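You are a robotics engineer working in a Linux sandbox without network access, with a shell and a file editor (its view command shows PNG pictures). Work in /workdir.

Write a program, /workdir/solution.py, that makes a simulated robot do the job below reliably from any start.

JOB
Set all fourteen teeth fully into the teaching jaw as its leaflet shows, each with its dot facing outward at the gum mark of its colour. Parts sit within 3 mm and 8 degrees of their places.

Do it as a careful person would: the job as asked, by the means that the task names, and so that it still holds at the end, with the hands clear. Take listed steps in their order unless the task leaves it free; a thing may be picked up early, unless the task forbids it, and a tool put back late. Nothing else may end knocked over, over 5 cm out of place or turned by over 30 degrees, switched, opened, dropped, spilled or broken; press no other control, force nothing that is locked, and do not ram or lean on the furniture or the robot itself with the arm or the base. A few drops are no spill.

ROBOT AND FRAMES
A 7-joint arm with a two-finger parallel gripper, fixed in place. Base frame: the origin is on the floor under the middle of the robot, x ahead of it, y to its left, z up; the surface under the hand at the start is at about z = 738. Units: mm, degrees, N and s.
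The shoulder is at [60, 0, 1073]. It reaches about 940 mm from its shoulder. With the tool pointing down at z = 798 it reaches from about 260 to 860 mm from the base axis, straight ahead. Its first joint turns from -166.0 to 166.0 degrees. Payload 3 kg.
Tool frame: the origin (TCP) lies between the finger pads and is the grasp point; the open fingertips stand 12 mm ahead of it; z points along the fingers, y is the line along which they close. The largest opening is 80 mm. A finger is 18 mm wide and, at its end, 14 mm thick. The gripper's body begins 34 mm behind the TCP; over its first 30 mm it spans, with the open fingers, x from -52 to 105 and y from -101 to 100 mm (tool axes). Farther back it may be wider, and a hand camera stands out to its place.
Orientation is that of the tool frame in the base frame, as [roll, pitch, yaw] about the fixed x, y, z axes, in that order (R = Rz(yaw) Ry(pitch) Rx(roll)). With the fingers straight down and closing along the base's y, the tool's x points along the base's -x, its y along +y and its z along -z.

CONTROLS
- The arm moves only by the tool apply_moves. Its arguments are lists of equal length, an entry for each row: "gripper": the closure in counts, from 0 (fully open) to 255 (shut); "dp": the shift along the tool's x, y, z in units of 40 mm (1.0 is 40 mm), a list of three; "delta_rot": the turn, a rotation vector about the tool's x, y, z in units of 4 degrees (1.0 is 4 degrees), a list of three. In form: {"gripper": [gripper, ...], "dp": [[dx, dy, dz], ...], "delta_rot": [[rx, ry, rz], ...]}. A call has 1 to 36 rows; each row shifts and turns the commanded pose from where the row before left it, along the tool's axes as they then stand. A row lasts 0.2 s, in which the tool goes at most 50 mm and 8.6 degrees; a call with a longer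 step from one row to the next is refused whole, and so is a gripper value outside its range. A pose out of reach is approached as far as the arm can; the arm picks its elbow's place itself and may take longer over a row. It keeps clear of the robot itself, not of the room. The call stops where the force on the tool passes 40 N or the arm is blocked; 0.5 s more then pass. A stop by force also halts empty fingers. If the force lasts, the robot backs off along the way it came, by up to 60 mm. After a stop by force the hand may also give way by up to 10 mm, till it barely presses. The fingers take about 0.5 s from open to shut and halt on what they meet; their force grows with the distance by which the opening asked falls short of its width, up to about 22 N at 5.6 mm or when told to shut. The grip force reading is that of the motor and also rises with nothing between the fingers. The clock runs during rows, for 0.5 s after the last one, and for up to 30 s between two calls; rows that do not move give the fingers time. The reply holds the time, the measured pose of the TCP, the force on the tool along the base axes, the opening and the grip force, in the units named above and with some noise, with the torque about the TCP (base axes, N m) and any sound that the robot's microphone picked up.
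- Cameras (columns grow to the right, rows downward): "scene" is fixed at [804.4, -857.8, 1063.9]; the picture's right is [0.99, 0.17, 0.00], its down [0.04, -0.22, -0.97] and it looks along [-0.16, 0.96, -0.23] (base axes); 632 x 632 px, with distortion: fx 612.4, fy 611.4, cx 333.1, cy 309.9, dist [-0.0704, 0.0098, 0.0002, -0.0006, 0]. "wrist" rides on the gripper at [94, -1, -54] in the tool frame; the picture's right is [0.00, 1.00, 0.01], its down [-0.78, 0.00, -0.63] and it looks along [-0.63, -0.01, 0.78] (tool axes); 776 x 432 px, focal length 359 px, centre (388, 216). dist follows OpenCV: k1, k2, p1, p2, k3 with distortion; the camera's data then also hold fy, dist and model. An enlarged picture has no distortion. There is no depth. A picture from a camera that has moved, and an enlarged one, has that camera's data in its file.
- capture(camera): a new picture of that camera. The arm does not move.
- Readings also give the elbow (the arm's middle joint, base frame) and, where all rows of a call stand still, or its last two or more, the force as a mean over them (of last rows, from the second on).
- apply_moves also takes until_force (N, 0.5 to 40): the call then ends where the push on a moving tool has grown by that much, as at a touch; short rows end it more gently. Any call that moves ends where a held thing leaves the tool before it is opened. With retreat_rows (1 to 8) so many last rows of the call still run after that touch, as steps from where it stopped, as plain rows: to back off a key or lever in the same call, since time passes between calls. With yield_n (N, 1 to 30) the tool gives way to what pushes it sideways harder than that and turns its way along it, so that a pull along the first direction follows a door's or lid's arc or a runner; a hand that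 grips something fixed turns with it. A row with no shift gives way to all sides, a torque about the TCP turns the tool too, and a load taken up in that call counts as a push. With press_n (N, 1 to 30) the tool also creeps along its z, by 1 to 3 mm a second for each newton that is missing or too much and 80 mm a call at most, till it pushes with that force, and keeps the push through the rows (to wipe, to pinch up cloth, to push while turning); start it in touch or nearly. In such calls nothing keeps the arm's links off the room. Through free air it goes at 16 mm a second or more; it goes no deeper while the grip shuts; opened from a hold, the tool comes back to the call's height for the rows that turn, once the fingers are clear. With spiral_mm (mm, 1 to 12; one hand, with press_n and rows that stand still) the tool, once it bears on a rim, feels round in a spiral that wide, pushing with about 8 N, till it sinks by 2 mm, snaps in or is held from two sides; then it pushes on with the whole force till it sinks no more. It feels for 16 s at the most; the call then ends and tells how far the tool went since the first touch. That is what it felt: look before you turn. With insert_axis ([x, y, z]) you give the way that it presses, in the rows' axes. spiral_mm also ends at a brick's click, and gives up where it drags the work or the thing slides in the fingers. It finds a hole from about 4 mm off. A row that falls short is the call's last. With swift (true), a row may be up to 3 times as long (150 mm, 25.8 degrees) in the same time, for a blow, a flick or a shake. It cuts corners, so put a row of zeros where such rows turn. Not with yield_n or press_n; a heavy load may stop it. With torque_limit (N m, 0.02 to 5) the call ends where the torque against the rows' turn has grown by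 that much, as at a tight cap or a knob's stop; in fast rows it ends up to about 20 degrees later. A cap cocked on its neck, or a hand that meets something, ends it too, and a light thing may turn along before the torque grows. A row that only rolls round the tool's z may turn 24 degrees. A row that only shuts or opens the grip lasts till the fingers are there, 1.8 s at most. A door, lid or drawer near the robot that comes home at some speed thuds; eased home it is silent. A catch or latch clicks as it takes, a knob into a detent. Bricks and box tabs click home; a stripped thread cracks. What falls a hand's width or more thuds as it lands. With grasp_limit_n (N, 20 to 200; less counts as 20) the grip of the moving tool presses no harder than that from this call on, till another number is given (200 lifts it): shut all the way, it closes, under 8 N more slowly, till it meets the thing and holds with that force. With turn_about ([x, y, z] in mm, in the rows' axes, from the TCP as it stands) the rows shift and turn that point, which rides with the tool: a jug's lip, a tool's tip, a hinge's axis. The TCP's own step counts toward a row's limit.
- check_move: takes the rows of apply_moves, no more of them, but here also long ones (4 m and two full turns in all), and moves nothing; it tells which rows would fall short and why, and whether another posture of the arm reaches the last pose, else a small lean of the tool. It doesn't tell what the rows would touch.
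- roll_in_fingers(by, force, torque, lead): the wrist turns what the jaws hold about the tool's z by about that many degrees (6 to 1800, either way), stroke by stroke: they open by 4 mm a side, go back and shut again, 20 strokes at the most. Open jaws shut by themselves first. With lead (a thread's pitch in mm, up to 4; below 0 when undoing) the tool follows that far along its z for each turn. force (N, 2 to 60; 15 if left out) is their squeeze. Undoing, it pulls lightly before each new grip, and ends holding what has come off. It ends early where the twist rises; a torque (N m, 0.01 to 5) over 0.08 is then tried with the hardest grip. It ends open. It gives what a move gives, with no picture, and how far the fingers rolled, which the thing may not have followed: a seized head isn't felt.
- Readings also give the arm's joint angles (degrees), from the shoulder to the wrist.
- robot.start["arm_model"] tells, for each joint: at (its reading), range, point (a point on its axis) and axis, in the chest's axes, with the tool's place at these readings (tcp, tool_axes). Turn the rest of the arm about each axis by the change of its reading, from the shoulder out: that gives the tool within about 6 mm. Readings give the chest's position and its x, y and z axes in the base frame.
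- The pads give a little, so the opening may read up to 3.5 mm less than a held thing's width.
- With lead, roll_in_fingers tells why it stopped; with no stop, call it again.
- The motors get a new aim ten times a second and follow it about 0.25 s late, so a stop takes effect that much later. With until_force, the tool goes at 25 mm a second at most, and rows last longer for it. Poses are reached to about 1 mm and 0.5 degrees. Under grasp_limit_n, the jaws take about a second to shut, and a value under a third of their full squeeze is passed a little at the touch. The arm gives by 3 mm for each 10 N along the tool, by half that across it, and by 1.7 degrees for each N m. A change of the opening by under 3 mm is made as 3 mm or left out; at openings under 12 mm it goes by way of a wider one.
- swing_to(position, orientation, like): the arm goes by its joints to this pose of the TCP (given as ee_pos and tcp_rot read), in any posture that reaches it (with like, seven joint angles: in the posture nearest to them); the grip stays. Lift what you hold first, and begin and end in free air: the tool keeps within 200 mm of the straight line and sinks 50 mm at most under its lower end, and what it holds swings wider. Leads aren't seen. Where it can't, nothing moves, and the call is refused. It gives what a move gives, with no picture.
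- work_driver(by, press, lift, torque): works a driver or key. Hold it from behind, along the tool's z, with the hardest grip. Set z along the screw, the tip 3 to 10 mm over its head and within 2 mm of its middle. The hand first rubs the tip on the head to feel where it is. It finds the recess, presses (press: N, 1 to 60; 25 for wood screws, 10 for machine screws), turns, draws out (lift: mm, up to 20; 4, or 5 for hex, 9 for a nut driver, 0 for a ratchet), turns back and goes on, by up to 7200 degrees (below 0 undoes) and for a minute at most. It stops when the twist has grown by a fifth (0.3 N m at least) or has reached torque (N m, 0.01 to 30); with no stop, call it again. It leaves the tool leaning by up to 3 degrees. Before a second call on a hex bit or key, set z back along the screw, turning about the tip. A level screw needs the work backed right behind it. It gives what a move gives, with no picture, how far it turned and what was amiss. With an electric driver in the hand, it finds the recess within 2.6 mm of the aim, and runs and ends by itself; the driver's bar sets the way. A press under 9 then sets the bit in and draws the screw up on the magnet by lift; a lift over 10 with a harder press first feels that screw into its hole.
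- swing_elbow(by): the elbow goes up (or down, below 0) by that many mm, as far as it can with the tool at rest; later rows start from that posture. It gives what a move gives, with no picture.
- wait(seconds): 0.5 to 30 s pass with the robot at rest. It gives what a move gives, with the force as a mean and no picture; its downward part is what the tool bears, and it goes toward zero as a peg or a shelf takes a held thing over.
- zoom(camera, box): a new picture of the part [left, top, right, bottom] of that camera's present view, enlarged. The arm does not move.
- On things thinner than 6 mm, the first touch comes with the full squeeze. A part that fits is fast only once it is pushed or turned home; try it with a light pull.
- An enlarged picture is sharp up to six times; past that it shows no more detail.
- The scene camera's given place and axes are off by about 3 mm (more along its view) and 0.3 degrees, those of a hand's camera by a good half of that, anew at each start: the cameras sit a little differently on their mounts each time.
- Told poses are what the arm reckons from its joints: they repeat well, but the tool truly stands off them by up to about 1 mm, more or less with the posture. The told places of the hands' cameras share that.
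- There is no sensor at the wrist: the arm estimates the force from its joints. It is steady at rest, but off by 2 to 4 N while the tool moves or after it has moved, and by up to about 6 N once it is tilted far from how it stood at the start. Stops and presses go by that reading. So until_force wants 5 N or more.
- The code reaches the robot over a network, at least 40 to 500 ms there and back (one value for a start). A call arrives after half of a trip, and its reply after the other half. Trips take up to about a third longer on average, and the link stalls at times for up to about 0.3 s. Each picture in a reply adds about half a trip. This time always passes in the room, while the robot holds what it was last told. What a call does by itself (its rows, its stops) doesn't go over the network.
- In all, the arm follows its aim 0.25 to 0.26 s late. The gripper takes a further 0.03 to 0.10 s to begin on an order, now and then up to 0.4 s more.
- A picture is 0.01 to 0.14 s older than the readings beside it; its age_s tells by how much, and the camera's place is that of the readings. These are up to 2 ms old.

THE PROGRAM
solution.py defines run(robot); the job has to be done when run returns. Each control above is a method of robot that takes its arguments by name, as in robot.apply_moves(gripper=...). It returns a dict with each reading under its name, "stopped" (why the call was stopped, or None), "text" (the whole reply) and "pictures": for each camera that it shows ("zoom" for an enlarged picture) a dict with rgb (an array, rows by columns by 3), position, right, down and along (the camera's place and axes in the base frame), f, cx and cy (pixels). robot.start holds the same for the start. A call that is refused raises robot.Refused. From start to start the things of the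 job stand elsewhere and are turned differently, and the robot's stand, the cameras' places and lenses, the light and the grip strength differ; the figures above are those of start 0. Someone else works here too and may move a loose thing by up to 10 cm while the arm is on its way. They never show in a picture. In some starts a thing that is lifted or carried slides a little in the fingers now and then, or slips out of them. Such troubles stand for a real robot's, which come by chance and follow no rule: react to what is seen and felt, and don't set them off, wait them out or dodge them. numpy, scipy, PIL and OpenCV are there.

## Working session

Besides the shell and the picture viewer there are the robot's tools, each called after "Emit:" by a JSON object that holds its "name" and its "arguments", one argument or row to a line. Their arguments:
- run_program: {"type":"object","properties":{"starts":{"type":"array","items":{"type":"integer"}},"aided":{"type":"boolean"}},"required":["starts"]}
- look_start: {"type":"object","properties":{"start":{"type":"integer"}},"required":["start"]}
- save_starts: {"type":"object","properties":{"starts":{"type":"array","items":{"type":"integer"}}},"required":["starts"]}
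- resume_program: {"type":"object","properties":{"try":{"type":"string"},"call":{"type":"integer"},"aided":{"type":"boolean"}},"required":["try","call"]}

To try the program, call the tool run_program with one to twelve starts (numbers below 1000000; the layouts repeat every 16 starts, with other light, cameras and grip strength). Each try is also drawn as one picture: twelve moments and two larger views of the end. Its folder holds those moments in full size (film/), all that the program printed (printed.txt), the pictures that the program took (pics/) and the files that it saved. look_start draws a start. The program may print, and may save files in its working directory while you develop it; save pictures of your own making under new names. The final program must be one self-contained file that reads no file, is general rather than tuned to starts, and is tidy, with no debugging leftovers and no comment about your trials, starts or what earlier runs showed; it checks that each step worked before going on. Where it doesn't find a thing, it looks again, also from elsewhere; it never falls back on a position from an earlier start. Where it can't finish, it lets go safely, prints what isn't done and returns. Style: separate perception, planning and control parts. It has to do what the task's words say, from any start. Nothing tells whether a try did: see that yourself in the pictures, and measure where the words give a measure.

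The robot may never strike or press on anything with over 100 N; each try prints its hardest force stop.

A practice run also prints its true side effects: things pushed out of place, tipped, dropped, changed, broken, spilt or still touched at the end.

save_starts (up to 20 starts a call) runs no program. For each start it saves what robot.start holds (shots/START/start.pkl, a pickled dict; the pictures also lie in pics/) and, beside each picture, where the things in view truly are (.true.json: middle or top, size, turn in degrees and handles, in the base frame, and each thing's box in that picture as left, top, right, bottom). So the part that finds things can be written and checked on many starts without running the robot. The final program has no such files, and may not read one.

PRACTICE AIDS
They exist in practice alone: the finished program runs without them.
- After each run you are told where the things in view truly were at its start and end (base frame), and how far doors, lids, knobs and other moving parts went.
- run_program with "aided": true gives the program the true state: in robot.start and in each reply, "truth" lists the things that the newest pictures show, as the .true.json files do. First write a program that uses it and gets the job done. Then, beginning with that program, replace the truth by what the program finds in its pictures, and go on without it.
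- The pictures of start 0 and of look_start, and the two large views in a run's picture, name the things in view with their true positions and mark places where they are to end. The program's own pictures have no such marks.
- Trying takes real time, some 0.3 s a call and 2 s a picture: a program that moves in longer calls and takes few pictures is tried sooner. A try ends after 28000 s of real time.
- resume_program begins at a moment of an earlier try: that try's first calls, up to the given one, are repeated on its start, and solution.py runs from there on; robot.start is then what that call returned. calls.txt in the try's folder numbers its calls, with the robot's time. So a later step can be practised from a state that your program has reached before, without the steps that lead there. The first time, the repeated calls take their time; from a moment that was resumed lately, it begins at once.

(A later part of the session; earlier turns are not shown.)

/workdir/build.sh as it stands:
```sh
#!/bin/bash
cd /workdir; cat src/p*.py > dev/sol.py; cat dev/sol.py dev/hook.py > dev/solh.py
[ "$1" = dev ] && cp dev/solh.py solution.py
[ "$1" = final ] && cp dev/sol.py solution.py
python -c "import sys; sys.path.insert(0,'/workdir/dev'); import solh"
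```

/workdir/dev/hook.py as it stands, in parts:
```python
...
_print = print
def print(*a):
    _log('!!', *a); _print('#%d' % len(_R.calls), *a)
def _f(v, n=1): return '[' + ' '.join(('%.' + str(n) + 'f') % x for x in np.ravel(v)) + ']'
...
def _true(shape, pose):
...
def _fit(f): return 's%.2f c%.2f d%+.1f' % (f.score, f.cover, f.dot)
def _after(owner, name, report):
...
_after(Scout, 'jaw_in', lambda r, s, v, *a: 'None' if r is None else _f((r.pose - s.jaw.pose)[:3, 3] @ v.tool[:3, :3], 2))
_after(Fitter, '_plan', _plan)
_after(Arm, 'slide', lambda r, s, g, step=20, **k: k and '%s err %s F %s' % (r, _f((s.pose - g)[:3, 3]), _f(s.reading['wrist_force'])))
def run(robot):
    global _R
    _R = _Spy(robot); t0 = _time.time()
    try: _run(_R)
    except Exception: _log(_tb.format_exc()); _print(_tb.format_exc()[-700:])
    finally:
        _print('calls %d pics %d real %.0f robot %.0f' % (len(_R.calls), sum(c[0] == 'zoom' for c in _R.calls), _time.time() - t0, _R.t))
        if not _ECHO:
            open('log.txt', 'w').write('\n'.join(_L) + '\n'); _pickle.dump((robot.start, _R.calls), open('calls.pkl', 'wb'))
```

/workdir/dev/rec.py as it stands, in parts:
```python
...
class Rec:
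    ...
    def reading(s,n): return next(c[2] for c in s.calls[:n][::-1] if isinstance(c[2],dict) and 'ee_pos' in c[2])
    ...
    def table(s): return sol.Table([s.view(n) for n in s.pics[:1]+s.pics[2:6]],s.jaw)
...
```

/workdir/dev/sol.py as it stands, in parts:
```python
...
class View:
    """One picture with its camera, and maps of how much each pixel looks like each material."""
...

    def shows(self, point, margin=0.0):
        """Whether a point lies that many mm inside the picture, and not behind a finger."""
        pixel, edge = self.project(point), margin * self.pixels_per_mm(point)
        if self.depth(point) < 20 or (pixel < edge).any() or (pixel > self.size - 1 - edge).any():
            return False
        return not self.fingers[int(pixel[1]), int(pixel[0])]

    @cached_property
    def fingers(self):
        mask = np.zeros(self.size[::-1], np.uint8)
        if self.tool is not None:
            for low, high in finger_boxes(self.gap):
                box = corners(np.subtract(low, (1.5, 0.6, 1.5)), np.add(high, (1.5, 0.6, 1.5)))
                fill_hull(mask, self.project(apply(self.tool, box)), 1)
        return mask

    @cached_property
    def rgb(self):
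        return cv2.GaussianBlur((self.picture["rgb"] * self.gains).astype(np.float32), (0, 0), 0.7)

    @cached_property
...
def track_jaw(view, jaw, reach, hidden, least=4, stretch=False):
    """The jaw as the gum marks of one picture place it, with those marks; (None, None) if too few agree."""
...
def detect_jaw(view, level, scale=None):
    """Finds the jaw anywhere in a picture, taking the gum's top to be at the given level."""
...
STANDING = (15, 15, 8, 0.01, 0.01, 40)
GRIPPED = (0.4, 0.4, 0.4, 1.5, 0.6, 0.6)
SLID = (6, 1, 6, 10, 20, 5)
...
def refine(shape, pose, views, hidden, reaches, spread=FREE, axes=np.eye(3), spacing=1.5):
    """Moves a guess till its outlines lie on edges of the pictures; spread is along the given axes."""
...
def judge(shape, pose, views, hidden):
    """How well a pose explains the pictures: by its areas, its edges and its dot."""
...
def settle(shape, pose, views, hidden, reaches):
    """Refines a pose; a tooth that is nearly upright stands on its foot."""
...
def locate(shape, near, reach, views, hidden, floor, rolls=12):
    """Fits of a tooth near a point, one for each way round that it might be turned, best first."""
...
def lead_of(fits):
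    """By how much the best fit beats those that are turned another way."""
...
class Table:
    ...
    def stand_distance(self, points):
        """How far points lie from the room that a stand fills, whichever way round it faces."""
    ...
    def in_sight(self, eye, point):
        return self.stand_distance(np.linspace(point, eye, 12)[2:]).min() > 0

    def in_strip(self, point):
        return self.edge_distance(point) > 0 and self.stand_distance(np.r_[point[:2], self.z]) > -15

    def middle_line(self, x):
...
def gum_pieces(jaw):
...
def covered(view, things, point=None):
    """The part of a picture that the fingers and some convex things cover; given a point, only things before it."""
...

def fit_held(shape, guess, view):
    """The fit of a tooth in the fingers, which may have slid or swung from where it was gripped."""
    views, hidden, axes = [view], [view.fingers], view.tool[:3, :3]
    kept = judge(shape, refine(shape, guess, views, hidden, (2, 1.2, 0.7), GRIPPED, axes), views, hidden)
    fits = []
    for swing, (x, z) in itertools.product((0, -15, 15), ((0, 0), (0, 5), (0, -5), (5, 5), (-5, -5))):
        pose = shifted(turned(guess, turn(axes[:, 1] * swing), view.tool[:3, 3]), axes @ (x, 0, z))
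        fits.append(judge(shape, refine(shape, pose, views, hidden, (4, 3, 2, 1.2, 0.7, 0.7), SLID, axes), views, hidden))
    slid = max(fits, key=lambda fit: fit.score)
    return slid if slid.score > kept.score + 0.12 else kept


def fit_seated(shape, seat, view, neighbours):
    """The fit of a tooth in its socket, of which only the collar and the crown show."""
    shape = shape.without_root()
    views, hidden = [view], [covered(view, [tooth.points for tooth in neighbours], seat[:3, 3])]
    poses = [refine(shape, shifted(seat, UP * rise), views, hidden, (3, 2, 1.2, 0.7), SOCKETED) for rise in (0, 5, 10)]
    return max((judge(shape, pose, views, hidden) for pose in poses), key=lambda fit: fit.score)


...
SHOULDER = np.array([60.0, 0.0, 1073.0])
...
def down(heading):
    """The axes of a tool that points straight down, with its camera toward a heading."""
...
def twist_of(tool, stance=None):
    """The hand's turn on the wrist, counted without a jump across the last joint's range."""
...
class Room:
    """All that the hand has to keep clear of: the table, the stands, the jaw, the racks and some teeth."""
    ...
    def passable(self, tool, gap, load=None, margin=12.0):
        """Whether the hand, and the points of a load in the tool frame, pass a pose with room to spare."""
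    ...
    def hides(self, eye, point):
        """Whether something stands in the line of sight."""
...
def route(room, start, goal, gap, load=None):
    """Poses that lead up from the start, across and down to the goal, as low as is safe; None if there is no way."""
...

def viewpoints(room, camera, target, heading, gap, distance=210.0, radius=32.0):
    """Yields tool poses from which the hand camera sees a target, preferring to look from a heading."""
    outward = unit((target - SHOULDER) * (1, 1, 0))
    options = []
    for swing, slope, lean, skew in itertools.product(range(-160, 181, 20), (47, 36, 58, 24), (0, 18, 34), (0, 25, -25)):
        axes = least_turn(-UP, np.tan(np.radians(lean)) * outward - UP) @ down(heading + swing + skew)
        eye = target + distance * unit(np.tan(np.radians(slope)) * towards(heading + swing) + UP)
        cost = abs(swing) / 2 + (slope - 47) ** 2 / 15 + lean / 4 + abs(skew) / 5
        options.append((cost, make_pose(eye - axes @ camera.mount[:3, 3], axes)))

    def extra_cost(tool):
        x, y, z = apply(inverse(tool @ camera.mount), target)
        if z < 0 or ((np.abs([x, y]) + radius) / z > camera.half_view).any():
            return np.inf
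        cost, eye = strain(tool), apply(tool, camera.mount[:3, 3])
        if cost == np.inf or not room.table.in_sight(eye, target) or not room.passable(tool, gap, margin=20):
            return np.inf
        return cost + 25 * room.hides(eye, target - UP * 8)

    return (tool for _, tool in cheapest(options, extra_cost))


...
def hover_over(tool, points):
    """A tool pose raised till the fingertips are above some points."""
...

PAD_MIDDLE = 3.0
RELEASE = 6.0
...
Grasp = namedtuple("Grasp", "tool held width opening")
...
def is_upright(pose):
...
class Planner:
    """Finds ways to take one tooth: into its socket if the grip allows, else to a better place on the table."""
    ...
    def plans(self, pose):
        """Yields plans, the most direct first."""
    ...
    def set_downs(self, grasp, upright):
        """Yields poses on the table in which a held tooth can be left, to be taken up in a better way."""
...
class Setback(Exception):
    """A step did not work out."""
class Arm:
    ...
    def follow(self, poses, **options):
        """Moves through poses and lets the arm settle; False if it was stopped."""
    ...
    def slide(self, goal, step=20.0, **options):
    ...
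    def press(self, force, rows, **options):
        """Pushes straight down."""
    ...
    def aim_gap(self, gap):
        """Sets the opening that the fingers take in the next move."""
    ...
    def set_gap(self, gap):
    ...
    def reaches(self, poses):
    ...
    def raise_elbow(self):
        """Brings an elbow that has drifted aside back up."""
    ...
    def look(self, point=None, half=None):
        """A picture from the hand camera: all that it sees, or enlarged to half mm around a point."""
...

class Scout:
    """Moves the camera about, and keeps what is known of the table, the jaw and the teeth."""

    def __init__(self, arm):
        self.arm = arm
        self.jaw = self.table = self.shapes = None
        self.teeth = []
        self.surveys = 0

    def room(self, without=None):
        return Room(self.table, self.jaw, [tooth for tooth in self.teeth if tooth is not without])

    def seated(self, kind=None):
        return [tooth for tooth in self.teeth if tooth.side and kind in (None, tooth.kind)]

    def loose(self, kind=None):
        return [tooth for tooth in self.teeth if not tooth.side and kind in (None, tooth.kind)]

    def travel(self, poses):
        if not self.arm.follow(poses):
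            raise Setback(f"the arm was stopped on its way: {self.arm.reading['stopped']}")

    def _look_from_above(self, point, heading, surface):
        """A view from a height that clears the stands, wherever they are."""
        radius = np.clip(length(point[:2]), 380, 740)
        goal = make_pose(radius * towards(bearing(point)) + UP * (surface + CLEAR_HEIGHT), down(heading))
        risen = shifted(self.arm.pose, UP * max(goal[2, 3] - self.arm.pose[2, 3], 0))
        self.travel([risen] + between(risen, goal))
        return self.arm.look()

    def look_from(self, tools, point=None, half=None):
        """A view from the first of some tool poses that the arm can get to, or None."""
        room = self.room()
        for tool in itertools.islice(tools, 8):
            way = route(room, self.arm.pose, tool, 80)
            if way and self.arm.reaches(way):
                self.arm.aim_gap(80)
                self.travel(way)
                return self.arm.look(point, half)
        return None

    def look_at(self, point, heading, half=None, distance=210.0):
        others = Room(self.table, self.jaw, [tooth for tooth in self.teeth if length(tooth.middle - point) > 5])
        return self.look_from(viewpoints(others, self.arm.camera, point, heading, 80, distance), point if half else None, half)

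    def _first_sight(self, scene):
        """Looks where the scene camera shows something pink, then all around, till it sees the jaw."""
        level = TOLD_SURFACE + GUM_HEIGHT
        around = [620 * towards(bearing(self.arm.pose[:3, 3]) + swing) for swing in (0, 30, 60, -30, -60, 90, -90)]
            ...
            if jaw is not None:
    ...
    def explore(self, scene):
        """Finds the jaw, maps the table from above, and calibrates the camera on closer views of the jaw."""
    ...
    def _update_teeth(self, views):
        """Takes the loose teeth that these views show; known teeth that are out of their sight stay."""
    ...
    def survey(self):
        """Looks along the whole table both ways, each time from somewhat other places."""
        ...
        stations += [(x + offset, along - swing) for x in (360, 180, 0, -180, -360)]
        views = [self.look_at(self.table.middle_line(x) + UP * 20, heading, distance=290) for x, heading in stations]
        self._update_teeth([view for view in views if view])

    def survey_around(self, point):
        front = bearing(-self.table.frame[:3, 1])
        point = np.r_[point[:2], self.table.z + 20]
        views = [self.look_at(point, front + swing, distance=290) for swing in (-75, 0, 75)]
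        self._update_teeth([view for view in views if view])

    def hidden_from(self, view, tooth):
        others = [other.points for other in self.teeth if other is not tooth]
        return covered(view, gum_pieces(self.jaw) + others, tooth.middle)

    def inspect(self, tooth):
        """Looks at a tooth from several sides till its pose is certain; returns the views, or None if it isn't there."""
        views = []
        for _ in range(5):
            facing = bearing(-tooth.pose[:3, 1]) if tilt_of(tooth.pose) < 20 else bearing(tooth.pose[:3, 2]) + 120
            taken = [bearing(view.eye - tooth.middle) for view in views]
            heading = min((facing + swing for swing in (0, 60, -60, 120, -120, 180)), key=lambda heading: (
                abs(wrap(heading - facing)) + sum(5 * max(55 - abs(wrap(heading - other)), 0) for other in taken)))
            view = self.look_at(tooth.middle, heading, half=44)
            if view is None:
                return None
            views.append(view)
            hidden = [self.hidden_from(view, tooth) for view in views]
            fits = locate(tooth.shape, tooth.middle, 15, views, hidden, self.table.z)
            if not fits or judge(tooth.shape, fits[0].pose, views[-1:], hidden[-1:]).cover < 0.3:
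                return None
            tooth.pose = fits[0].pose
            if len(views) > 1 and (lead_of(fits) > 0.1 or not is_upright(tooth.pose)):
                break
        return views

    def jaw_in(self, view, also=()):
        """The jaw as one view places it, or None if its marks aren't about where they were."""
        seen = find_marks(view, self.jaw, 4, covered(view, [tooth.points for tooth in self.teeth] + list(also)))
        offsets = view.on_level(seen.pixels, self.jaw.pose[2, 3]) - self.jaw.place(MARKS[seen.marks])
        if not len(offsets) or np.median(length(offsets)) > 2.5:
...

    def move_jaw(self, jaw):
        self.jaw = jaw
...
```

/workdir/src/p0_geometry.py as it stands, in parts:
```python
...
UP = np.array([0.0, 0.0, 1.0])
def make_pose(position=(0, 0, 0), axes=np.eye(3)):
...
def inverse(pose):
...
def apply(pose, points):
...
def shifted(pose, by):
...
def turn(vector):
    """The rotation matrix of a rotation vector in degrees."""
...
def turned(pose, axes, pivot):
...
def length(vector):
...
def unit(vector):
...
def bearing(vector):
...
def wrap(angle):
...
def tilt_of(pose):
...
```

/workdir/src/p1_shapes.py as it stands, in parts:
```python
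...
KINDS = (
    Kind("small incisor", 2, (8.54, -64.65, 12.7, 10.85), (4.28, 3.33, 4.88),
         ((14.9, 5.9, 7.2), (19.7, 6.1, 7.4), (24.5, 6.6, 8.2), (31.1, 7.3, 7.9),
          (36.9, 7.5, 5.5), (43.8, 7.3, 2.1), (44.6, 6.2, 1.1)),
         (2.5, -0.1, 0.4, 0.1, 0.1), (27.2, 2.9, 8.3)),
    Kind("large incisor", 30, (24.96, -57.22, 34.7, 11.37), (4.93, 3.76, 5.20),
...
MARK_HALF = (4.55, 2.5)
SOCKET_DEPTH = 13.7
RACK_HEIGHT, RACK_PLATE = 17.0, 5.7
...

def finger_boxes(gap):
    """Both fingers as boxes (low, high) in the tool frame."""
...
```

View /workdir/pics/a.png

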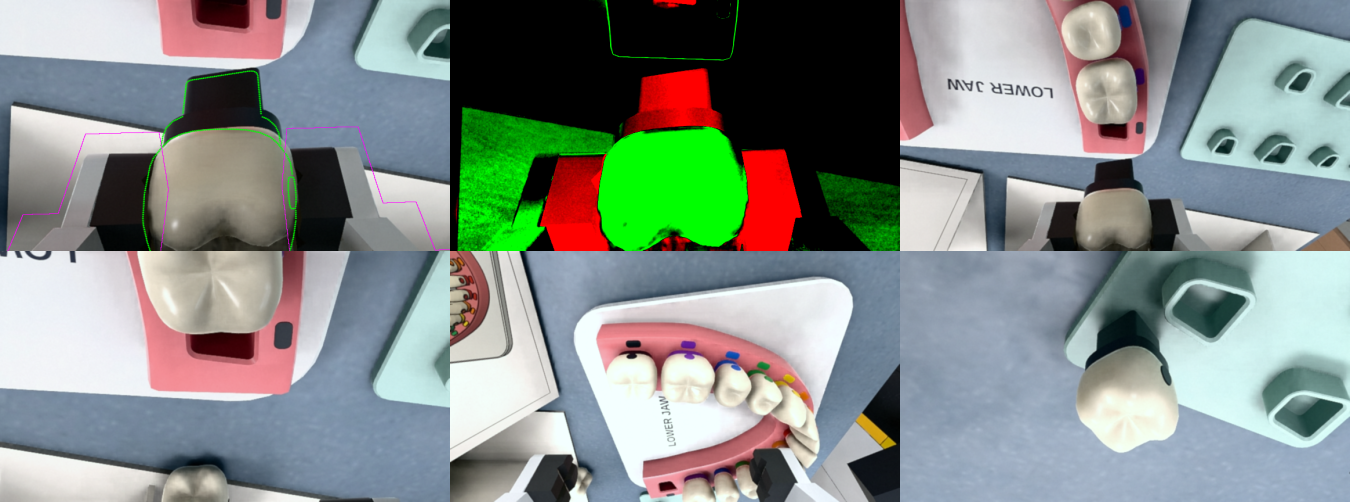

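```bash
cd /workdir && python - <<'E'
def edit(p,*pairs):
    s=open(p).read()
    for a,b in zip(pairs[::2],pairs[1::2]):
        assert s.count(a)==1,(p,a,s.count(a)); s=s.replace(a,b)
    open(p,'w').write(s)
open('dev/ed.py','w').write('''def edit(p,*pairs):
    p=__import__('glob').glob('/workdir/src/'+p+'*')[0] if '/' not in p else p
    s=open(p).read()
    for a,b in zip(pairs[::2],pairs[1::2]):
        if isinstance(a,tuple):
            assert s.count(a[0])==1,(p,a[0],s.count(a[0])); i=s.index(a[0]); j=s.index(a[1],i+1) if a[1] else len(s); s=s[:i]+b+s[j:]
        else:
            assert s.count(a)==1,(p,a,s.count(a)); s=s.replace(a,b)
    open(p,'w').write(s)
''')
import sys; sys.path.insert(0,'dev'); from ed import edit
edit('p1',"SOCKET_DEPTH = 13.7","SOCKET_DEPTH = 14.8")
edit('p5',"self.stand_distance(np.r_[point[:2], self.z]) > -15","self.stand_distance(np.r_[point[:2], self.z]) > -50",
 "np.linspace(point, eye, 12)[2:]","np.linspace(point, eye, 12)[3:]")
edit('p6',("def fit_held","def fit_seated"),'''def fit_held(shape, guess, view):
    """The fit of a tooth in the fingers, which may have slid or swung from where it was gripped."""
    views, hidden, axes = [view], [view.fingers_at(view.gap + 4)], view.tool[:3, :3]
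    kept = judge(shape, refine(shape, guess, views, hidden, (2, 1.2, 0.7), GRIPPED, axes), views, hidden)
    fits = []
    for swing, (x, z) in itertools.product((0, -15, 15), ((0, 0), (0, 5), (0, -5), (5, 5), (-5, -5))):
        pose = shifted(turned(guess, turn(axes[:, 1] * swing), view.tool[:3, 3]), axes @ (x, 0, z))
        fits.append(judge(shape, refine(shape, pose, views, hidden, (4, 3, 2, 1.2, 0.7, 0.7), SLID, axes), views, hidden))
    slid = max(fits, key=lambda fit: fit.score)
    return slid if slid.score > kept.score + 0.3 else kept


''')
edit('p2','''    @cached_property
    def fingers(self):
        mask''','''    @cached_property
    def fingers(self):
        return self.fingers_at(self.gap)

    def fingers_at(self, gap):
        mask''',"finger_boxes(self.gap)","finger_boxes(gap)")
edit('p7',"def viewpoints(room, camera, target, heading, gap, distance=210.0, radius=32.0):","def viewpoints(room, camera, start, target, heading, distance, radius=32.0):",
"    outward = unit((target - SHOULDER) * (1, 1, 0))\n","    outward, twist = unit((target - SHOULDER) * (1, 1, 0)), twist_of(start)\n",
"not room.passable(tool, gap, margin=20)","not room.passable(tool, 80, margin=20)",
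"return cost + 25 * room.hides(eye, target - UP * 8)","return cost + 25 * room.hides(eye, target - UP * 10) + abs(twist_of(tool) - twist) / 20")
edit('p9',("class Scout:","    def _look_from_above"),'''class Scout:
    """Moves the hand about, and keeps what is known of the table, the jaw and the teeth."""

    def __init__(self, arm):
        self.arm = arm
        self.jaw = self.table = self.shapes = None
        self.teeth = []
        self.held = self.grasp = None
        self.surveys = 0

    def room(self, without=None):
        return Room(self.table, self.jaw, [tooth for tooth in self.teeth if tooth not in (without, self.held)])

    def seated(self, kind=None):
        return [tooth for tooth in self.teeth if tooth.side and kind in (None, tooth.kind)]

    def loose(self, kind=None):
        return [tooth for tooth in self.teeth if not tooth.side and kind in (None, tooth.kind)]

    @property
    def front(self):
        return bearing(-self.table.frame[:3, 1])

    def way_to(self, goal):
        """A free way to a tool pose that the arm can follow, or None."""
        gap, load = (self.grasp.width, apply(self.grasp.held, self.held.shape.points)) if self.held else (80, None)
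        way = route(self.room(), self.arm.pose, goal, gap, load)
        return way if way and self.arm.reaches(way) else None

    def travel(self, way):
        if way is None:
            raise Setback("there is no free way")
        if not self.held:
            self.arm.aim_gap(80)
        if not self.arm.follow(way):
            raise Setback(f"the arm {self.arm.reading['stopped']}")

''',("    def look_from(","    def _first_sight"),'''    def look_from(self, tools, point=None, half=None):
        """A view from the first of some tool poses that the arm can get to, or None."""
        for way in filter(None, map(self.way_to, itertools.islice(tools, 10))):
            self.travel(way)
            return self.arm.look(point, half)
        return None

    def look_over(self, point, heading):
        return self.look_from(viewpoints(self.room(), self.arm.camera, self.arm.pose, point, heading, 290))

    def look_at(self, tooth, heading):
        tools = viewpoints(self.room(without=tooth), self.arm.camera, self.arm.pose, tooth.middle, heading, 210)
        return self.look_from(tools, tooth.middle, 44)

''',"self.look_at(self.table.middle_line(x) + UP * 20, heading, distance=290)","self.look_over(self.table.middle_line(x) + UP * 20, heading)",
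("    def survey_around","    def jaw_in"),'''    def survey_around(self, point):
        views = [self.look_over(np.r_[point[:2], self.table.z + 20], self.front + swing) for swing in (-80, -25, 30, 85)]
        self._update_teeth([view for view in views if view])

    def hidden_from(self, view, tooth):
        others = [other.points for other in self.teeth if other is not tooth]
        return covered(view, gum_pieces(self.jaw) + others, tooth.middle)

    def _next_heading(self, tooth, views):
        """Where to look from next: toward the dot, from a new side, and without turning far."""
        facing = bearing(-tooth.pose[:3, 1]) if tilt_of(tooth.pose) < 20 else bearing(-tooth.pose[:3, 2])
        taken = [bearing(view.eye - tooth.middle) for view in views]

        def cost(heading):
            turning = abs(twist_of(make_pose(tooth.middle, down(heading))) - twist_of(self.arm.pose))
            return abs(wrap(heading - facing)) + turning / 4 + sum(5 * max(70 - abs(wrap(heading - other)), 0) for other in taken)

        return min(range(0, 360, 10), key=cost)

    def inspect(self, tooth):
        """Looks at a tooth from several sides till its pose is certain, and returns the views."""
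        views = []
        for _ in range(5):
            views += filter(None, [self.look_at(tooth, self._next_heading(tooth, views))])
            if len(views) > 1:
                hidden = [self.hidden_from(view, tooth) for view in views]
                fits = locate(tooth.shape, tooth.middle, 15, views, hidden, self.table.z)
                if not fits or fits[0].score < 0.8:
                    raise Setback("the tooth is not where it was")
                tooth.pose = fits[0].pose
                if lead_of(fits) > 0.1 or not is_upright(tooth.pose):
                    break
        return views

''',
"[tooth.points for tooth in self.teeth] + list(also)","[tooth.points for tooth in self.teeth]","def jaw_in(self, view, also=()):","def jaw_in(self, view):",
("    def move_jaw",None),'''    def find_jaw_again(self):
        """Looks for the jaw around its last place, and takes the seated teeth along with it."""
        level = self.jaw.pose[2, 3]
        for swing in (0, -50, 50, -100, 100):
            view = self.look_over(self.jaw.pose[:3, 3], self.front + swing)
            jaw = view and (track_jaw(view, self.jaw, 8, view.fingers, 6)[0] or detect_jaw(view, level, self.jaw.scale))
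            if jaw:
                self.jaw = jaw
                for tooth in self.seated():
                    tooth.pose = jaw.seat(tooth.kind, tooth.side)
                return
        raise Setback("the jaw is not to be seen")


# =============================================================================================
# Control: the job
# =============================================================================================


class Fitter:
    """Takes the teeth to their sockets."""

    def __init__(self, arm, scout):
        self.arm, self.scout = arm, scout

    def _plan(self, tooth, avoid=None):
        """The first plan that the arm can follow, with the way to its grasp; (None, None) if there is none."""
        for plan in Planner(self.scout.room(without=tooth), tooth.shape, avoid).plans(tooth.pose):
            approach = self.scout.way_to(hover_over(plan.grasp.tool, tooth.points))
            if approach and self.arm.reaches(approach + [plan.grasp.tool]):
                return plan, approach
        return None, None

    def _pick(self, tooth, grasp, approach, views):
        """Grips a tooth, after a last look at it."""
        arm, scout = self.arm, self.scout
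        scout.travel(approach)
        views = views + [arm.look(tooth.middle, 36)]
        hidden = [scout.hidden_from(view, tooth) for view in views]
        pose = settle(tooth.shape, tooth.pose, views, hidden, (2, 1.2, 0.7))
        if not still_there(tooth.shape, pose, views[-1], hidden[-1]):
            raise Setback("the tooth has been moved")
        tool = shifted(grasp.tool, apply(pose, tooth.shape.middle) - tooth.middle)
        tooth.pose = pose
        arm.set_gap(grasp.opening)
        if not arm.slide(tool, until_force=12) and arm.pose[2, 3] > tool[2, 3] + 3:
            raise Setback("the fingers met something")
        held = inverse(arm.pose) @ tool @ grasp.held
        held[1, 3] = grasp.held[1, 3]
        arm.set_gap(0)
        if abs(arm.gap + PAD_GIVE - grasp.width) > 5:
            raise Setback("the fingers did not close on the tooth")
        scout.held, scout.grasp = tooth, Grasp(arm.pose, held, arm.gap + PAD_GIVE, grasp.opening)

    def _carry(self, goal):
        """Brings the held tooth to a pose, and sees how it sits in the fingers there."""
        arm, scout, tooth = self.arm, self.scout, self.scout.held
        scout.travel(scout.way_to(goal @ inverse(scout.grasp.held)))
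        tooth.pose = arm.pose @ scout.grasp.held
        fit = fit_held(tooth.shape, tooth.pose, arm.look(apply(tooth.pose, UP * tooth.shape.root_length), 30))
        if arm.gap < 4 or fit.cover < 0.2:
            raise Setback("the tooth has slipped")
        tooth.pose = fit.pose
        scout.grasp = scout.grasp._replace(tool=arm.pose, held=inverse(arm.pose) @ fit.pose)
        return inverse(scout.grasp.held)

    def _let_go(self, opening):
        self.arm.set_gap(opening)
        self.scout.held = None
        self.arm.slide(shifted(self.arm.pose, UP * 48))

    def _set_down(self, goal):
        tooth, grip = self.scout.held, self._carry(shifted(goal, UP * 18))
        self.arm.slide(shifted(goal, UP * 8) @ grip, until_force=12)
        self.arm.slide(shifted(goal, -UP * 1.5) @ grip, 1.5, until_force=8)
        self._let_go(self.scout.grasp.opening)
        tooth.pose = goal

    def _push_home(self, side):
        """One try at putting the held tooth into its socket; returns its seat if it went in."""
        arm, scout, tooth = self.arm, self.scout, self.scout.held
        above, depth = UP * 52 * scout.jaw.scale, SOCKET_DEPTH * scout.jaw.scale
        grip = self._carry(shifted(scout.jaw.seat(tooth.kind, side), above))
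        jaw = scout.jaw_in(arm.look())
        if jaw is None:
            scout.find_jaw_again()
            return None
        seat = jaw.seat(tooth.kind, side)
        home = seat @ grip
        arm.slide(shifted(home, 0.92 * above))
        if arm.slide(shifted(home, UP * (depth + 4)), until_force=10):
            arm.slide(shifted(home, -UP * 1.5), 2.0, until_force=12)
            if 1.0 < arm.pose[2, 3] - home[2, 3] < depth - 4:
                arm.press(15, 10, yield_n=3)
        if arm.pose[2, 3] - home[2, 3] < depth / 3 and arm.gap > 4:
            return seat
        arm.slide(shifted(arm.pose, above - UP * (arm.pose[2, 3] - home[2, 3])), 8)
        return None

    def _insert(self, side):
        arm, scout, tooth = self.arm, self.scout, self.scout.held
        seat = next((seat for seat in map(self._push_home, [side] * 3) if seat is not None), None)
        if seat is None:
            raise Setback("the tooth does not go in")
        self._let_go(scout.grasp.width + RELEASE)
        fit = fit_seated(tooth.shape, seat, arm.look(apply(seat, UP * 30 * scout.jaw.scale), 34), scout.seated())
        tooth.pose = fit.pose
        if fit.cover < 0.2 or fit.pose[2, 3] - seat[2, 3] > 2.2:
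            raise Setback("the tooth is not home")
        tooth.pose, tooth.side = seat, side

    def _advance(self, tooth, avoid=None):
        """Takes a tooth one step on: into its socket, or to a place from where it can go there."""
        views = self.scout.inspect(tooth)
        self.arm.raise_elbow()
        plan, approach = self._plan(tooth, avoid)
        if plan is None:
            return False
        self._pick(tooth, plan.grasp, approach, views)
        if plan.side:
            self._insert(plan.side)
        else:
            self._set_down(plan.goal)
        return True

    def _make_room(self, tooth):
        """Moves the nearest other tooth that can be moved away from one that can't be got at."""
        others = sorted(self.scout.loose(), key=lambda other: length(other.middle - tooth.middle))[1:]
        if not any(self._advance(other, tooth.middle) for other in others if length(other.middle - tooth.middle) < 140):
            raise Setback("there is no way to take the tooth")

    def free_hand(self):
        """Sets down what the hand holds, and lifts it clear."""
        arm, scout = self.arm, self.scout
        if scout.held and arm.gap > 4:
            planner = Planner(scout.room(), scout.held.shape)
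            for upright in (True, False):
                for goal in itertools.islice(planner.set_downs(scout.grasp, upright), 0, 30, 5):
                    if scout.way_to(shifted(goal, UP * 18) @ inverse(scout.grasp.held)):
                        return self._set_down(goal)
            arm.slide(shifted(arm.pose, UP * (scout.table.z + 15 - arm.pose[2, 3])), 4, until_force=8)
        if scout.held:
            scout.held.pose = shifted(arm.pose @ scout.grasp.held, UP * (scout.table.z + 30 - arm.pose[2, 3]))
        if scout.held or arm.pose[2, 3] < scout.table.z + 100:
            self._let_go(arm.gap + RELEASE)

    def fit_pair(self, kind):
        scout, tooth, troubled = self.scout, None, False
        for _ in range(14):
            if len(scout.seated(kind)) == 2:
                break
            try:
                if troubled:
                    tooth = scout.held or tooth
                    self.free_hand()
                    scout.find_jaw_again()
                    if tooth:
                        scout.survey_around(tooth.middle)
                    troubled = False
                tooth = min(scout.loose(kind), default=None,
                            key=lambda tooth: length(tooth.middle - self.arm.pose[:3, 3]) + 10 * tilt_of(tooth.pose))
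                if tooth is None:
                    if scout.surveys > 3:
                        break
                    scout.survey()
                elif not self._advance(tooth):
                    self._make_room(tooth)
            except Setback as setback:
                print(f"{kind.name}: {setback}")
                troubled = True


def run(robot):
    arm = Arm(robot)
    scout = Scout(arm)
    fitter = Fitter(arm, scout)
    scout.explore(View(robot.start["pictures"]["scene"]))
    scout.survey()
    for kind in KINDS:
        fitter.fit_pair(kind)
    scout.look_over(scout.jaw.pose[:3, 3], scout.front)
    print(f"{len(scout.seated())} seated")
''')
edit('p8',"PAD_MIDDLE = 3.0","PAD_MIDDLE, PAD_GIVE = 3.0, 1.2")
edit('p6',"def fit_held(",'''def still_there(shape, pose, view, hidden):
    """Whether a picture shows a tooth within 2.5 mm of a pose."""
    seen = refine(shape, pose, [view], [hidden], (4, 3, 2, 1.2, 0.7), NUDGED)
    return length(seen[:3, 3] - pose[:3, 3]) < 2.5 and judge(shape, seen, [view], [hidden]).score > 0.6


def fit_held(''')
edit('p4',"GRIPPED =","NUDGED = (10, 10, 0.01, 0.01, 0.01, 0.01)\nGRIPPED =")
edit('/workdir/dev/hook.py',"_after(Fitter, '_plan', _plan)","""_after(Fitter, '_plan', _plan)
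def _still(r, sh, p, v, h):
    q = refine(sh, p, [v], [h], (4, 3, 2, 1.2, 0.7), NUDGED); return '%s %s %s %s' % (r, _f((q - p)[:2, 3]), _fit(judge(sh, q, [v], [h])), _true(sh, p))
_after(None, 'still_there', _still)
_D = []
def _keep(tag):
    def f(r, sh, p, v, *a): _D.append((tag, len(_R.calls), KINDS.index(sh.kind), p, getattr(r, 'pose', None)))
    return f
for _n in ('still_there', 'fit_held', 'fit_seated'): _after(None, _n, _keep(_n))
_after(Scout, 'inspect', lambda r, s, t: _D.append(('inspect', len(_R.calls), KINDS.index(t.kind), t.pose, len(r))))""",
"open('log.txt', 'w')","_pickle.dump(_D, open('fits.pkl', 'wb')); open('log.txt', 'w')",
"_print('#%d' % len(_R.calls), *a)","_print('#%d' % len(_R.calls), ' '.join(map(str, a))[:110])")
E
./build.sh dev
```

```text
(no output)
```

Emit:
{"name": "run_program", "arguments": {
  "starts": [0,2,7,10,13,15],
  "aided": true
}}

```text
start 0: the program ran to its end; ended at 4894 s after 14470 calls; force stops 0; side effects: none; picture: runs/010_start0/film.png
truly, at the start (base frame, mm): teaching jaw middle [522.0, 150.0, 754.0], turned -134.0 degrees; small incisor tooth middle [289.0, 320.0, 745.0], turned -79.0 degrees; small incisor tooth middle [749.0, 81.0, 761.0], turned -168.0 degrees; large incisor tooth middle [861.0, -25.0, 761.0], turned -11.0 degrees; large incisor tooth middle [259.0, 347.0, 746.0], turned -18.0 degrees; canine tooth middle [391.0, 194.0, 763.0], turned 26.0 degrees; canine tooth middle [651.0, -149.0, 763.0], turned 73.0 degrees; small premolar tooth middle [647.0, 40.0, 760.0], turned -51.0 degrees; small premolar tooth middle [541.0, 323.0, 760.0], turned 29.0 degrees; large premolar tooth middle [296.0, 454.0, 759.0], turned 43.0 degrees; large premolar tooth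 middle [592.0, -37.0, 759.0], turned 49.0 degrees; large molar tooth middle [295.0, 289.0, 759.0], turned 156.0 degrees; large molar tooth middle [754.0, -275.0, 759.0], turned -87.0 degrees; small molar tooth middle [795.0, -212.0, 758.0], turned -96.0 degrees; small molar tooth middle [425.0, 448.0, 758.0], turned 105.0 degrees; tooth rack middle [403.0, 349.0, 747.0], turned -41.0 degrees
truly, at the end (base frame, mm): teaching jaw middle [522.0, 150.0, 754.0], turned -134.0 degrees; small incisor tooth middle [349.0, 240.0, 761.0], turned 46.0 degrees; small incisor tooth middle [470.0, 188.0, 778.0], turned -125.0 degrees; large incisor tooth middle [861.0, -25.0, 761.0], turned -11.0 degrees; large incisor tooth middle [259.0, 347.0, 746.0], turned -19.0 degrees; canine tooth middle [391.0, 194.0, 763.0], turned 26.0 degrees; canine tooth middle [651.0, -149.0, 763.0], turned 73.0 degrees; small premolar tooth middle [647.0, 40.0, 760.0], turned -51.0 degrees; small premolar tooth middle [541.0, 323.0, 760.0], turned 29.0 degrees; large premolar tooth middle [296.0, 454.0, 759.0], turned 43.0 degrees; large premolar tooth middle [592.0, -37.0, 759.0], turned 49.0 degrees; large molar tooth middle [295.0, 289.0, 759.0], turned 156.0 degrees; large molar tooth middle [754.0, -275.0, 759.0], turned -87.0 degrees; small molar tooth middle [795.0, -212.0, 758.0], turned -96.0 degrees; small molar tooth middle [425.0, 448.0, 758.0], turned 105.0 degrees; tooth rack middle [403.0, 349.0, 747.0], turned -41.0 degrees
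 there is no way to take the tooth
#6779 small premolar: there is no way to take the tooth
#6932 small premolar: there is no way to take the tooth
#7106 large premolar: there is no way to take the tooth
#7314 large premolar: there is no way to take the tooth
#7522 large premolar: there is no way to take the tooth
#7730 large premolar: there is no way to take the tooth
#7938 large premolar: there is no way to take the tooth
#8146 large premolar: there is no way to take the tooth
#8354 large premolar: there is no way to take the tooth
#8562 large premolar: there is no way to take the tooth
#8770 large premolar: there is no way to take the tooth
#8978 large premolar: there is no way to take the tooth
#9186 large premolar: there is no way to take the tooth
#9394 large premolar: there is no way to take the tooth
#9602 large premolar: there is no way to take the tooth
#9810 large premolar: there is no way to take the tooth
#9896 large molar: there is no way to take the tooth
#10068 large molar: there is no way to take the tooth
#10239 large molar: there is no way to take the tooth
#10410 large molar: there is no way to take the tooth
#10581 large molar: there is no way to take the tooth
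#10752 large molar: there is no way to take the tooth
#10923 large molar: there is no way to take the tooth
#11094 large molar: there is no way to take the tooth
#11265 large molar: there is no way to take the tooth
#11436 large molar: there is no way to take the tooth
#11607 large molar: there is no way to take the tooth
#11778 large molar: there is no way to take the tooth
#11949 large molar: there is no way to take the tooth
#12120 large molar: there is no way to take the tooth
#12243 small molar: there is no way to take the tooth
#12414 small molar: there is no way to take the tooth
#12585 small molar: there is no way to take the tooth
#12756 small molar: there is no way to take the tooth
#12927 small molar: there is no way to take the tooth
#13098 small molar: there is no way to take the tooth
#13269 small molar: there is no way to take the tooth
#13440 small molar: there is no way to take the tooth
#13611 small molar: there is no way to take the tooth
#13782 small molar: there is no way to take the tooth
#13953 small molar: there is no way to take the tooth
#14124 small molar: there is no way to take the tooth
#14295 small molar: there is no way to take the tooth
#14466 small molar: there is no way to take the tooth
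#14470 1 seated
calls 14470 pics 395 real 5165 robot 4524

start 2: the program ran to its end; ended at 977 s after 562 calls; force stops 1, the hardest at 67 N; side effects: none; picture: runs/010_start2/film.png
truly, at the start (base frame, mm): teaching jaw middle [293.0, 471.0, 763.0], turned -6.0 degrees; small incisor tooth middle [64.0, 644.0, 770.0], turned -13.0 degrees; small incisor tooth middle [703.0, 379.0, 770.0], turned 65.0 degrees; large incisor tooth middle [550.0, 587.0, 770.0], turned 136.0 degrees; large incisor tooth middle [-39.0, 452.0, 755.0], turned 7.0 degrees; canine tooth middle [34.0, 382.0, 772.0], turned 149.0 degrees; canine tooth middle [449.0, 451.0, 772.0], turned 164.0 degrees; small premolar tooth middle [545.0, 324.0, 769.0], turned 3.0 degrees; small premolar tooth middle [12.0, 642.0, 769.0], turned 45.0 degrees; large premolar tooth middle [27.0, 432.0, 768.0], turned -153.0 degrees; large premolar tooth middle [425.0, 363.0, 768.0], turned -62.0 degrees; large molar tooth middle [-103.0, 399.0, 767.0], turned -84.0 degrees; large molar tooth middle [601.0, 399.0, 767.0], turned 81.0 degrees; small molar tooth middle [451.0, 562.0, 767.0], turned -166.0 degrees; small molar tooth middle [83.0, 400.0, 767.0], turned 69.0 degrees; tooth rack middle [579.0, 490.0, 755.0], turned -164.0 degrees
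truly, at the end (base frame, mm): teaching jaw middle [293.0, 471.0, 763.0], turned -6.0 degrees; small incisor tooth middle [295.0, 402.0, 788.0], turned 5.0 degrees; small incisor tooth middle [277.0, 404.0, 788.0], turned -19.0 degrees; large incisor tooth middle [260.0, 414.0, 788.0], turned -40.0 degrees; large incisor tooth middle [313.0, 408.0, 788.0], turned 29.0 degrees; canine tooth middle [247.0, 430.0, 790.0], turned -56.0 degrees; canine tooth middle [330.0, 421.0, 790.0], turned 43.0 degrees; small premolar tooth middle [345.0, 438.0, 787.0], turned 55.0 degrees; small premolar tooth middle [236.0, 451.0, 787.0], turned -68.0 degrees; large premolar tooth middle [357.0, 459.0, 786.0], turned 63.0 degrees; large premolar tooth middle [229.0, 473.0, 786.0], turned -75.0 degrees; large molar tooth middle [369.0, 486.0, 786.0], turned 70.0 degrees; large molar tooth middle [223.0, 503.0, 786.0], turned -82.0 degrees; small molar tooth middle [221.0, 537.0, 785.0], turned -90.0 degrees; small molar tooth middle [379.0, 520.0, 785.0], turned 77.0 degrees; tooth rack middle [25.0, 535.0, 755.0], turned -7.0 degrees
#156 large incisor: the arm stopped in row 28: the force on the tool passed its limit at 67 N (the readings are fro
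#221 large incisor: the tooth is not where it was
#562 14 seated
calls 562 pics 144 real 961 robot 889

start 7: the program ran to its end; ended at 823 s after 479 calls; force stops 0; side effects: none; picture: runs/010_start7/film.png
truly, at the start (base frame, mm): teaching jaw middle [566.0, 286.0, 748.0], turned -35.0 degrees; small incisor tooth middle [386.0, 562.0, 756.0], turned 126.0 degrees; small incisor tooth middle [811.0, 297.0, 756.0], turned 54.0 degrees; large incisor tooth middle [759.0, 130.0, 762.0], turned -60.0 degrees; large incisor tooth middle [438.0, 542.0, 756.0], turned -29.0 degrees; canine tooth middle [402.0, 357.0, 758.0], turned -85.0 degrees; canine tooth middle [660.0, 84.0, 758.0], turned -121.0 degrees; small premolar tooth middle [824.0, 172.0, 761.0], turned 2.0 degrees; small premolar tooth middle [359.0, 598.0, 755.0], turned -42.0 degrees; large premolar tooth middle [450.0, 485.0, 760.0], turned 141.0 degrees; large premolar tooth middle [610.0, 62.0, 754.0], turned 2.0 degrees; large molar tooth middle [152.0, 448.0, 753.0], turned 48.0 degrees; large molar tooth middle [727.0, -12.0, 753.0], turned 167.0 degrees; small molar tooth middle [931.0, 55.0, 752.0], turned 13.0 degrees; small molar tooth middle [415.0, 425.0, 759.0], turned 178.0 degrees
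truly, at the end (base frame, mm): teaching jaw middle [566.0, 286.0, 748.0], turned -35.0 degrees; small incisor tooth middle [517.0, 233.0, 775.0], turned -47.0 degrees; small incisor tooth middle [532.0, 221.0, 775.0], turned -22.0 degrees; large incisor tooth middle [552.0, 217.0, 775.0], turned -1.0 degrees; large incisor tooth middle [506.0, 250.0, 775.0], turned -70.0 degrees; canine tooth middle [575.0, 221.0, 777.0], turned 15.0 degrees; canine tooth middle [501.0, 272.0, 777.0], turned -85.0 degrees; small premolar tooth middle [597.0, 230.0, 774.0], turned 27.0 degrees; small premolar tooth middle [502.0, 296.0, 774.0], turned -96.0 degrees; large premolar tooth middle [619.0, 242.0, 773.0], turned 34.0 degrees; large premolar tooth middle [506.0, 321.0, 773.0], turned -105.0 degrees; large molar tooth middle [644.0, 262.0, 772.0], turned 42.0 degrees; large molar tooth middle [516.0, 352.0, 772.0], turned -111.0 degrees; small molar tooth middle [532.0, 385.0, 772.0], turned -118.0 degrees; small molar tooth middle [670.0, 288.0, 772.0], turned 48.0 degrees; tooth rack middle [773.0, 138.0, 740.0], turned -33.0 degrees
#479 14 seated
calls 479 pics 124 real 807 robot 757

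start 10: the program ran to its end; ended at 1640 s after 952 calls; force stops 0; side effects: none; picture: runs/010_start10/film.png
truly, at the start (base frame, mm): teaching jaw middle [594.0, 179.0, 765.0], turned -53.0 degrees; small incisor tooth middle [415.0, 326.0, 773.0], turned -153.0 degrees; small incisor tooth middle [841.0, 46.0, 773.0], turned -177.0 degrees; large incisor tooth middle [941.0, -65.0, 756.0], turned -115.0 degrees; large incisor tooth middle [490.0, 295.0, 773.0], turned 179.0 degrees; canine tooth middle [321.0, 383.0, 775.0], turned -50.0 degrees; canine tooth middle [827.0, -216.0, 775.0], turned -47.0 degrees; small premolar tooth middle [648.0, -52.0, 772.0], turned -154.0 degrees; small premolar tooth middle [467.0, 382.0, 778.0], turned 90.0 degrees; large premolar tooth middle [516.0, 417.0, 778.0], turned 65.0 degrees; large premolar tooth middle [626.0, -30.0, 757.0], turned 152.0 degrees; large molar tooth middle [319.0, 310.0, 770.0], turned -16.0 degrees; large molar tooth middle [773.0, -196.0, 770.0], turned -35.0 degrees; small molar tooth middle [730.0, 108.0, 770.0], turned -13.0 degrees; small molar tooth middle [366.0, 435.0, 776.0], turned -134.0 degrees; tooth rack middle [440.0, 419.0, 757.0], turned -54.0 degrees
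truly, at the end (base frame, mm): teaching jaw middle [594.0, 179.0, 765.0], turned -53.0 degrees; small incisor tooth middle [529.0, 142.0, 792.0], turned -66.0 degrees; small incisor tooth middle [541.0, 127.0, 792.0], turned -43.0 degrees; large incisor tooth middle [525.0, 163.0, 793.0], turned -87.0 degrees; large incisor tooth middle [559.0, 117.0, 793.0], turned -18.0 degrees; canine tooth middle [582.0, 113.0, 795.0], turned -3.0 degrees; canine tooth middle [527.0, 185.0, 795.0], turned -102.0 degrees; small premolar tooth middle [535.0, 208.0, 791.0], turned -114.0 degrees; small premolar tooth middle [606.0, 115.0, 791.0], turned 8.0 degrees; large premolar tooth middle [630.0, 120.0, 791.0], turned 16.0 degrees; large premolar tooth middle [548.0, 230.0, 791.0], turned -122.0 degrees; large molar tooth middle [661.0, 131.0, 790.0], turned 24.0 degrees; large molar tooth middle [567.0, 256.0, 790.0], turned -130.0 degrees; small molar tooth middle [592.0, 283.0, 789.0], turned -137.0 degrees; small molar tooth middle [694.0, 148.0, 789.0], turned 31.0 degrees; tooth rack middle [784.0, -25.0, 757.0], turned -39.0 degrees
#281 small premolar: the tooth has slipped
#320 small premolar: the tooth has slipped
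#359 small premolar: the tooth has slipped
#398 small premolar: the tooth has slipped
#437 small premolar: the tooth has slipped
#476 small premolar: the tooth has slipped
#515 small premolar: the tooth has slipped
#554 small premolar: the tooth has slipped
#593 small premolar: the tooth has slipped
#673 large premolar: the tooth does not go in
#733 large premolar: there is no free way
#859 small molar: the tooth is not where it was
#952 14 seated
calls 952 pics 252 real 1474 robot 1349

start 13: the program ran to its end; ended at 1686 s after 2056 calls; force stops 0; side effects: none; picture: runs/010_start13/film.png
truly, at the start (base frame, mm): teaching jaw middle [549.0, 389.0, 754.0], turned -48.0 degrees; small incisor tooth middle [500.0, 564.0, 760.0], turned 18.0 degrees; small incisor tooth middle [583.0, 137.0, 760.0], turned -128.0 degrees; large incisor tooth middle [843.0, 86.0, 761.0], turned -57.0 degrees; large incisor tooth middle [197.0, 569.0, 761.0], turned -42.0 degrees; canine tooth middle [413.0, 501.0, 768.0], turned -43.0 degrees; canine tooth middle [863.0, 134.0, 763.0], turned -39.0 degrees; small premolar tooth middle [583.0, 190.0, 760.0], turned 129.0 degrees; small premolar tooth middle [464.0, 501.0, 760.0], turned -93.0 degrees; large premolar tooth middle [359.0, 570.0, 765.0], turned -61.0 degrees; large premolar tooth middle [756.0, 160.0, 765.0], turned 47.0 degrees; large molar tooth middle [330.0, 381.0, 758.0], turned 83.0 degrees; large molar tooth middle [645.0, 267.0, 758.0], turned 39.0 degrees; small molar tooth middle [773.0, 307.0, 758.0], turned -157.0 degrees; small molar tooth middle [294.0, 601.0, 763.0], turned -47.0 degrees; tooth rack middle [344.0, 570.0, 746.0], turned -31.0 degrees
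truly, at the end (base frame, mm): teaching jaw middle [549.0, 389.0, 754.0], turned -48.0 degrees; small incisor tooth middle [507.0, 339.0, 778.0], turned -35.0 degrees; small incisor tooth middle [495.0, 352.0, 778.0], turned -61.0 degrees; large incisor tooth middle [490.0, 369.0, 778.0], turned -83.0 degrees; large incisor tooth middle [523.0, 332.0, 778.0], turned -13.0 degrees; canine tooth middle [543.0, 331.0, 780.0], turned 3.0 degrees; canine tooth middle [490.0, 390.0, 780.0], turned -101.0 degrees; small premolar tooth middle [495.0, 410.0, 777.0], turned -109.0 degrees; small premolar tooth middle [565.0, 334.0, 777.0], turned 15.0 degrees; large premolar tooth middle [586.0, 341.0, 776.0], turned 23.0 degrees; large premolar tooth middle [504.0, 431.0, 776.0], turned -116.0 degrees; large molar tooth middle [518.0, 456.0, 775.0], turned -124.0 degrees; large molar tooth middle [337.0, 428.0, 752.0], turned -166.0 degrees; small molar tooth middle [773.0, 307.0, 758.0], turned -157.0 degrees; small molar tooth middle [294.0, 601.0, 763.0], turned -47.0 degrees; tooth rack middle [732.0, 184.0, 746.0], turned -48.0 degrees
#320 large molar: the tooth has been moved
#352 large molar: the arm stopped in row 6: the held thing left the tool; the commanded pose is now the measured on
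#379 large molar: the tooth has been moved
#410 large molar: there is no free way
#414 large molar: the arm stopped in row 29: the held thing left the tool; the commanded pose is now the measured o
#446 large molar: there is no free way
#738 small molar: there is no way to take the tooth
#841 small molar: there is no way to take the tooth
#942 small molar: there is no way to take the tooth
#1043 small molar: there is no way to take the tooth
#1144 small molar: there is no way to take the tooth
#1245 small molar: there is no way to take the tooth
#1346 small molar: there is no way to take the tooth
#1447 small molar: there is no way to take the tooth
#1548 small molar: there is no way to take the tooth
#1649 small molar: there is no way to take the tooth
#1750 small molar: there is no way to take the tooth
#1851 small molar: there is no way to take the tooth
#1952 small molar: there is no way to take the tooth
#2053 small molar: there is no way to take the tooth
#2056 11 seated
calls 2056 pics 195 real 1537 robot 1388

start 15: the program ran to its end; ended at 976 s after 535 calls; force stops 0; side effects: none; picture: runs/010_start15/film.png
truly, at the start (base frame, mm): teaching jaw middle [554.0, 229.0, 752.0], turned -44.0 degrees; small incisor tooth middle [433.0, 384.0, 765.0], turned -97.0 degrees; small incisor tooth middle [758.0, -169.0, 759.0], turned 179.0 degrees; large incisor tooth middle [857.0, 30.0, 760.0], turned 60.0 degrees; large incisor tooth middle [291.0, 298.0, 760.0], turned 112.0 degrees; canine tooth middle [395.0, 505.0, 762.0], turned 38.0 degrees; canine tooth middle [805.0, 98.0, 762.0], turned -7.0 degrees; small premolar tooth middle [721.0, 179.0, 758.0], turned -162.0 degrees; small premolar tooth middle [383.0,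 175.0, 758.0], turned 9.0 degrees; large premolar tooth middle [466.0, 331.0, 753.0], turned 63.0 degrees; large premolar tooth middle [740.0, -120.0, 758.0], turned 82.0 degrees; large molar tooth middle [437.0, 462.0, 757.0], turned -24.0 degrees; large molar tooth middle [570.0, -8.0, 757.0], turned -102.0 degrees; small molar tooth middle [732.0, -28.0, 762.0], turned 110.0 degrees; small molar tooth middle [282.0, 437.0, 762.0], turned -6.0 degrees
truly, at the end (base frame, mm): teaching jaw middle [553.0, 229.0, 752.0], turned -44.0 degrees; small incisor tooth middle [511.0, 172.0, 778.0], turned -28.0 degrees; small incisor tooth middle [498.0, 185.0, 778.0], turned -57.0 degrees; large incisor tooth middle [530.0, 166.0, 778.0], turned -9.0 degrees; large incisor tooth middle [491.0, 203.0, 778.0], turned -83.0 degrees; canine tooth middle [490.0, 225.0, 780.0], turned -95.0 degrees; canine tooth middle [551.0, 165.0, 780.0], turned 7.0 degrees; small premolar tooth middle [494.0, 248.0, 777.0], turned -106.0 degrees; small premolar tooth middle [574.0, 170.0, 777.0], turned 17.0 degrees; large premolar tooth middle [502.0, 270.0, 776.0], turned -113.0 degrees; large premolar tooth middle [597.0, 178.0, 776.0], turned 25.0 degrees; large molar tooth middle [624.0, 193.0, 775.0], turned 33.0 degrees; large molar tooth middle [516.0, 298.0, 775.0], turned -122.0 degrees; small molar tooth middle [536.0, 327.0, 775.0], turned -127.0 degrees; small molar tooth middle [652.0, 214.0, 775.0], turned 39.0 degrees; tooth rack middle [716.0, 32.0, 744.0], turned -35.0 degrees
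#206 canine: there is no free way
#336 large premolar: the tooth has been moved
#493 small molar: the tooth is not where it was
#535 14 seated
calls 535 pics 140 real 950 robot 888
```

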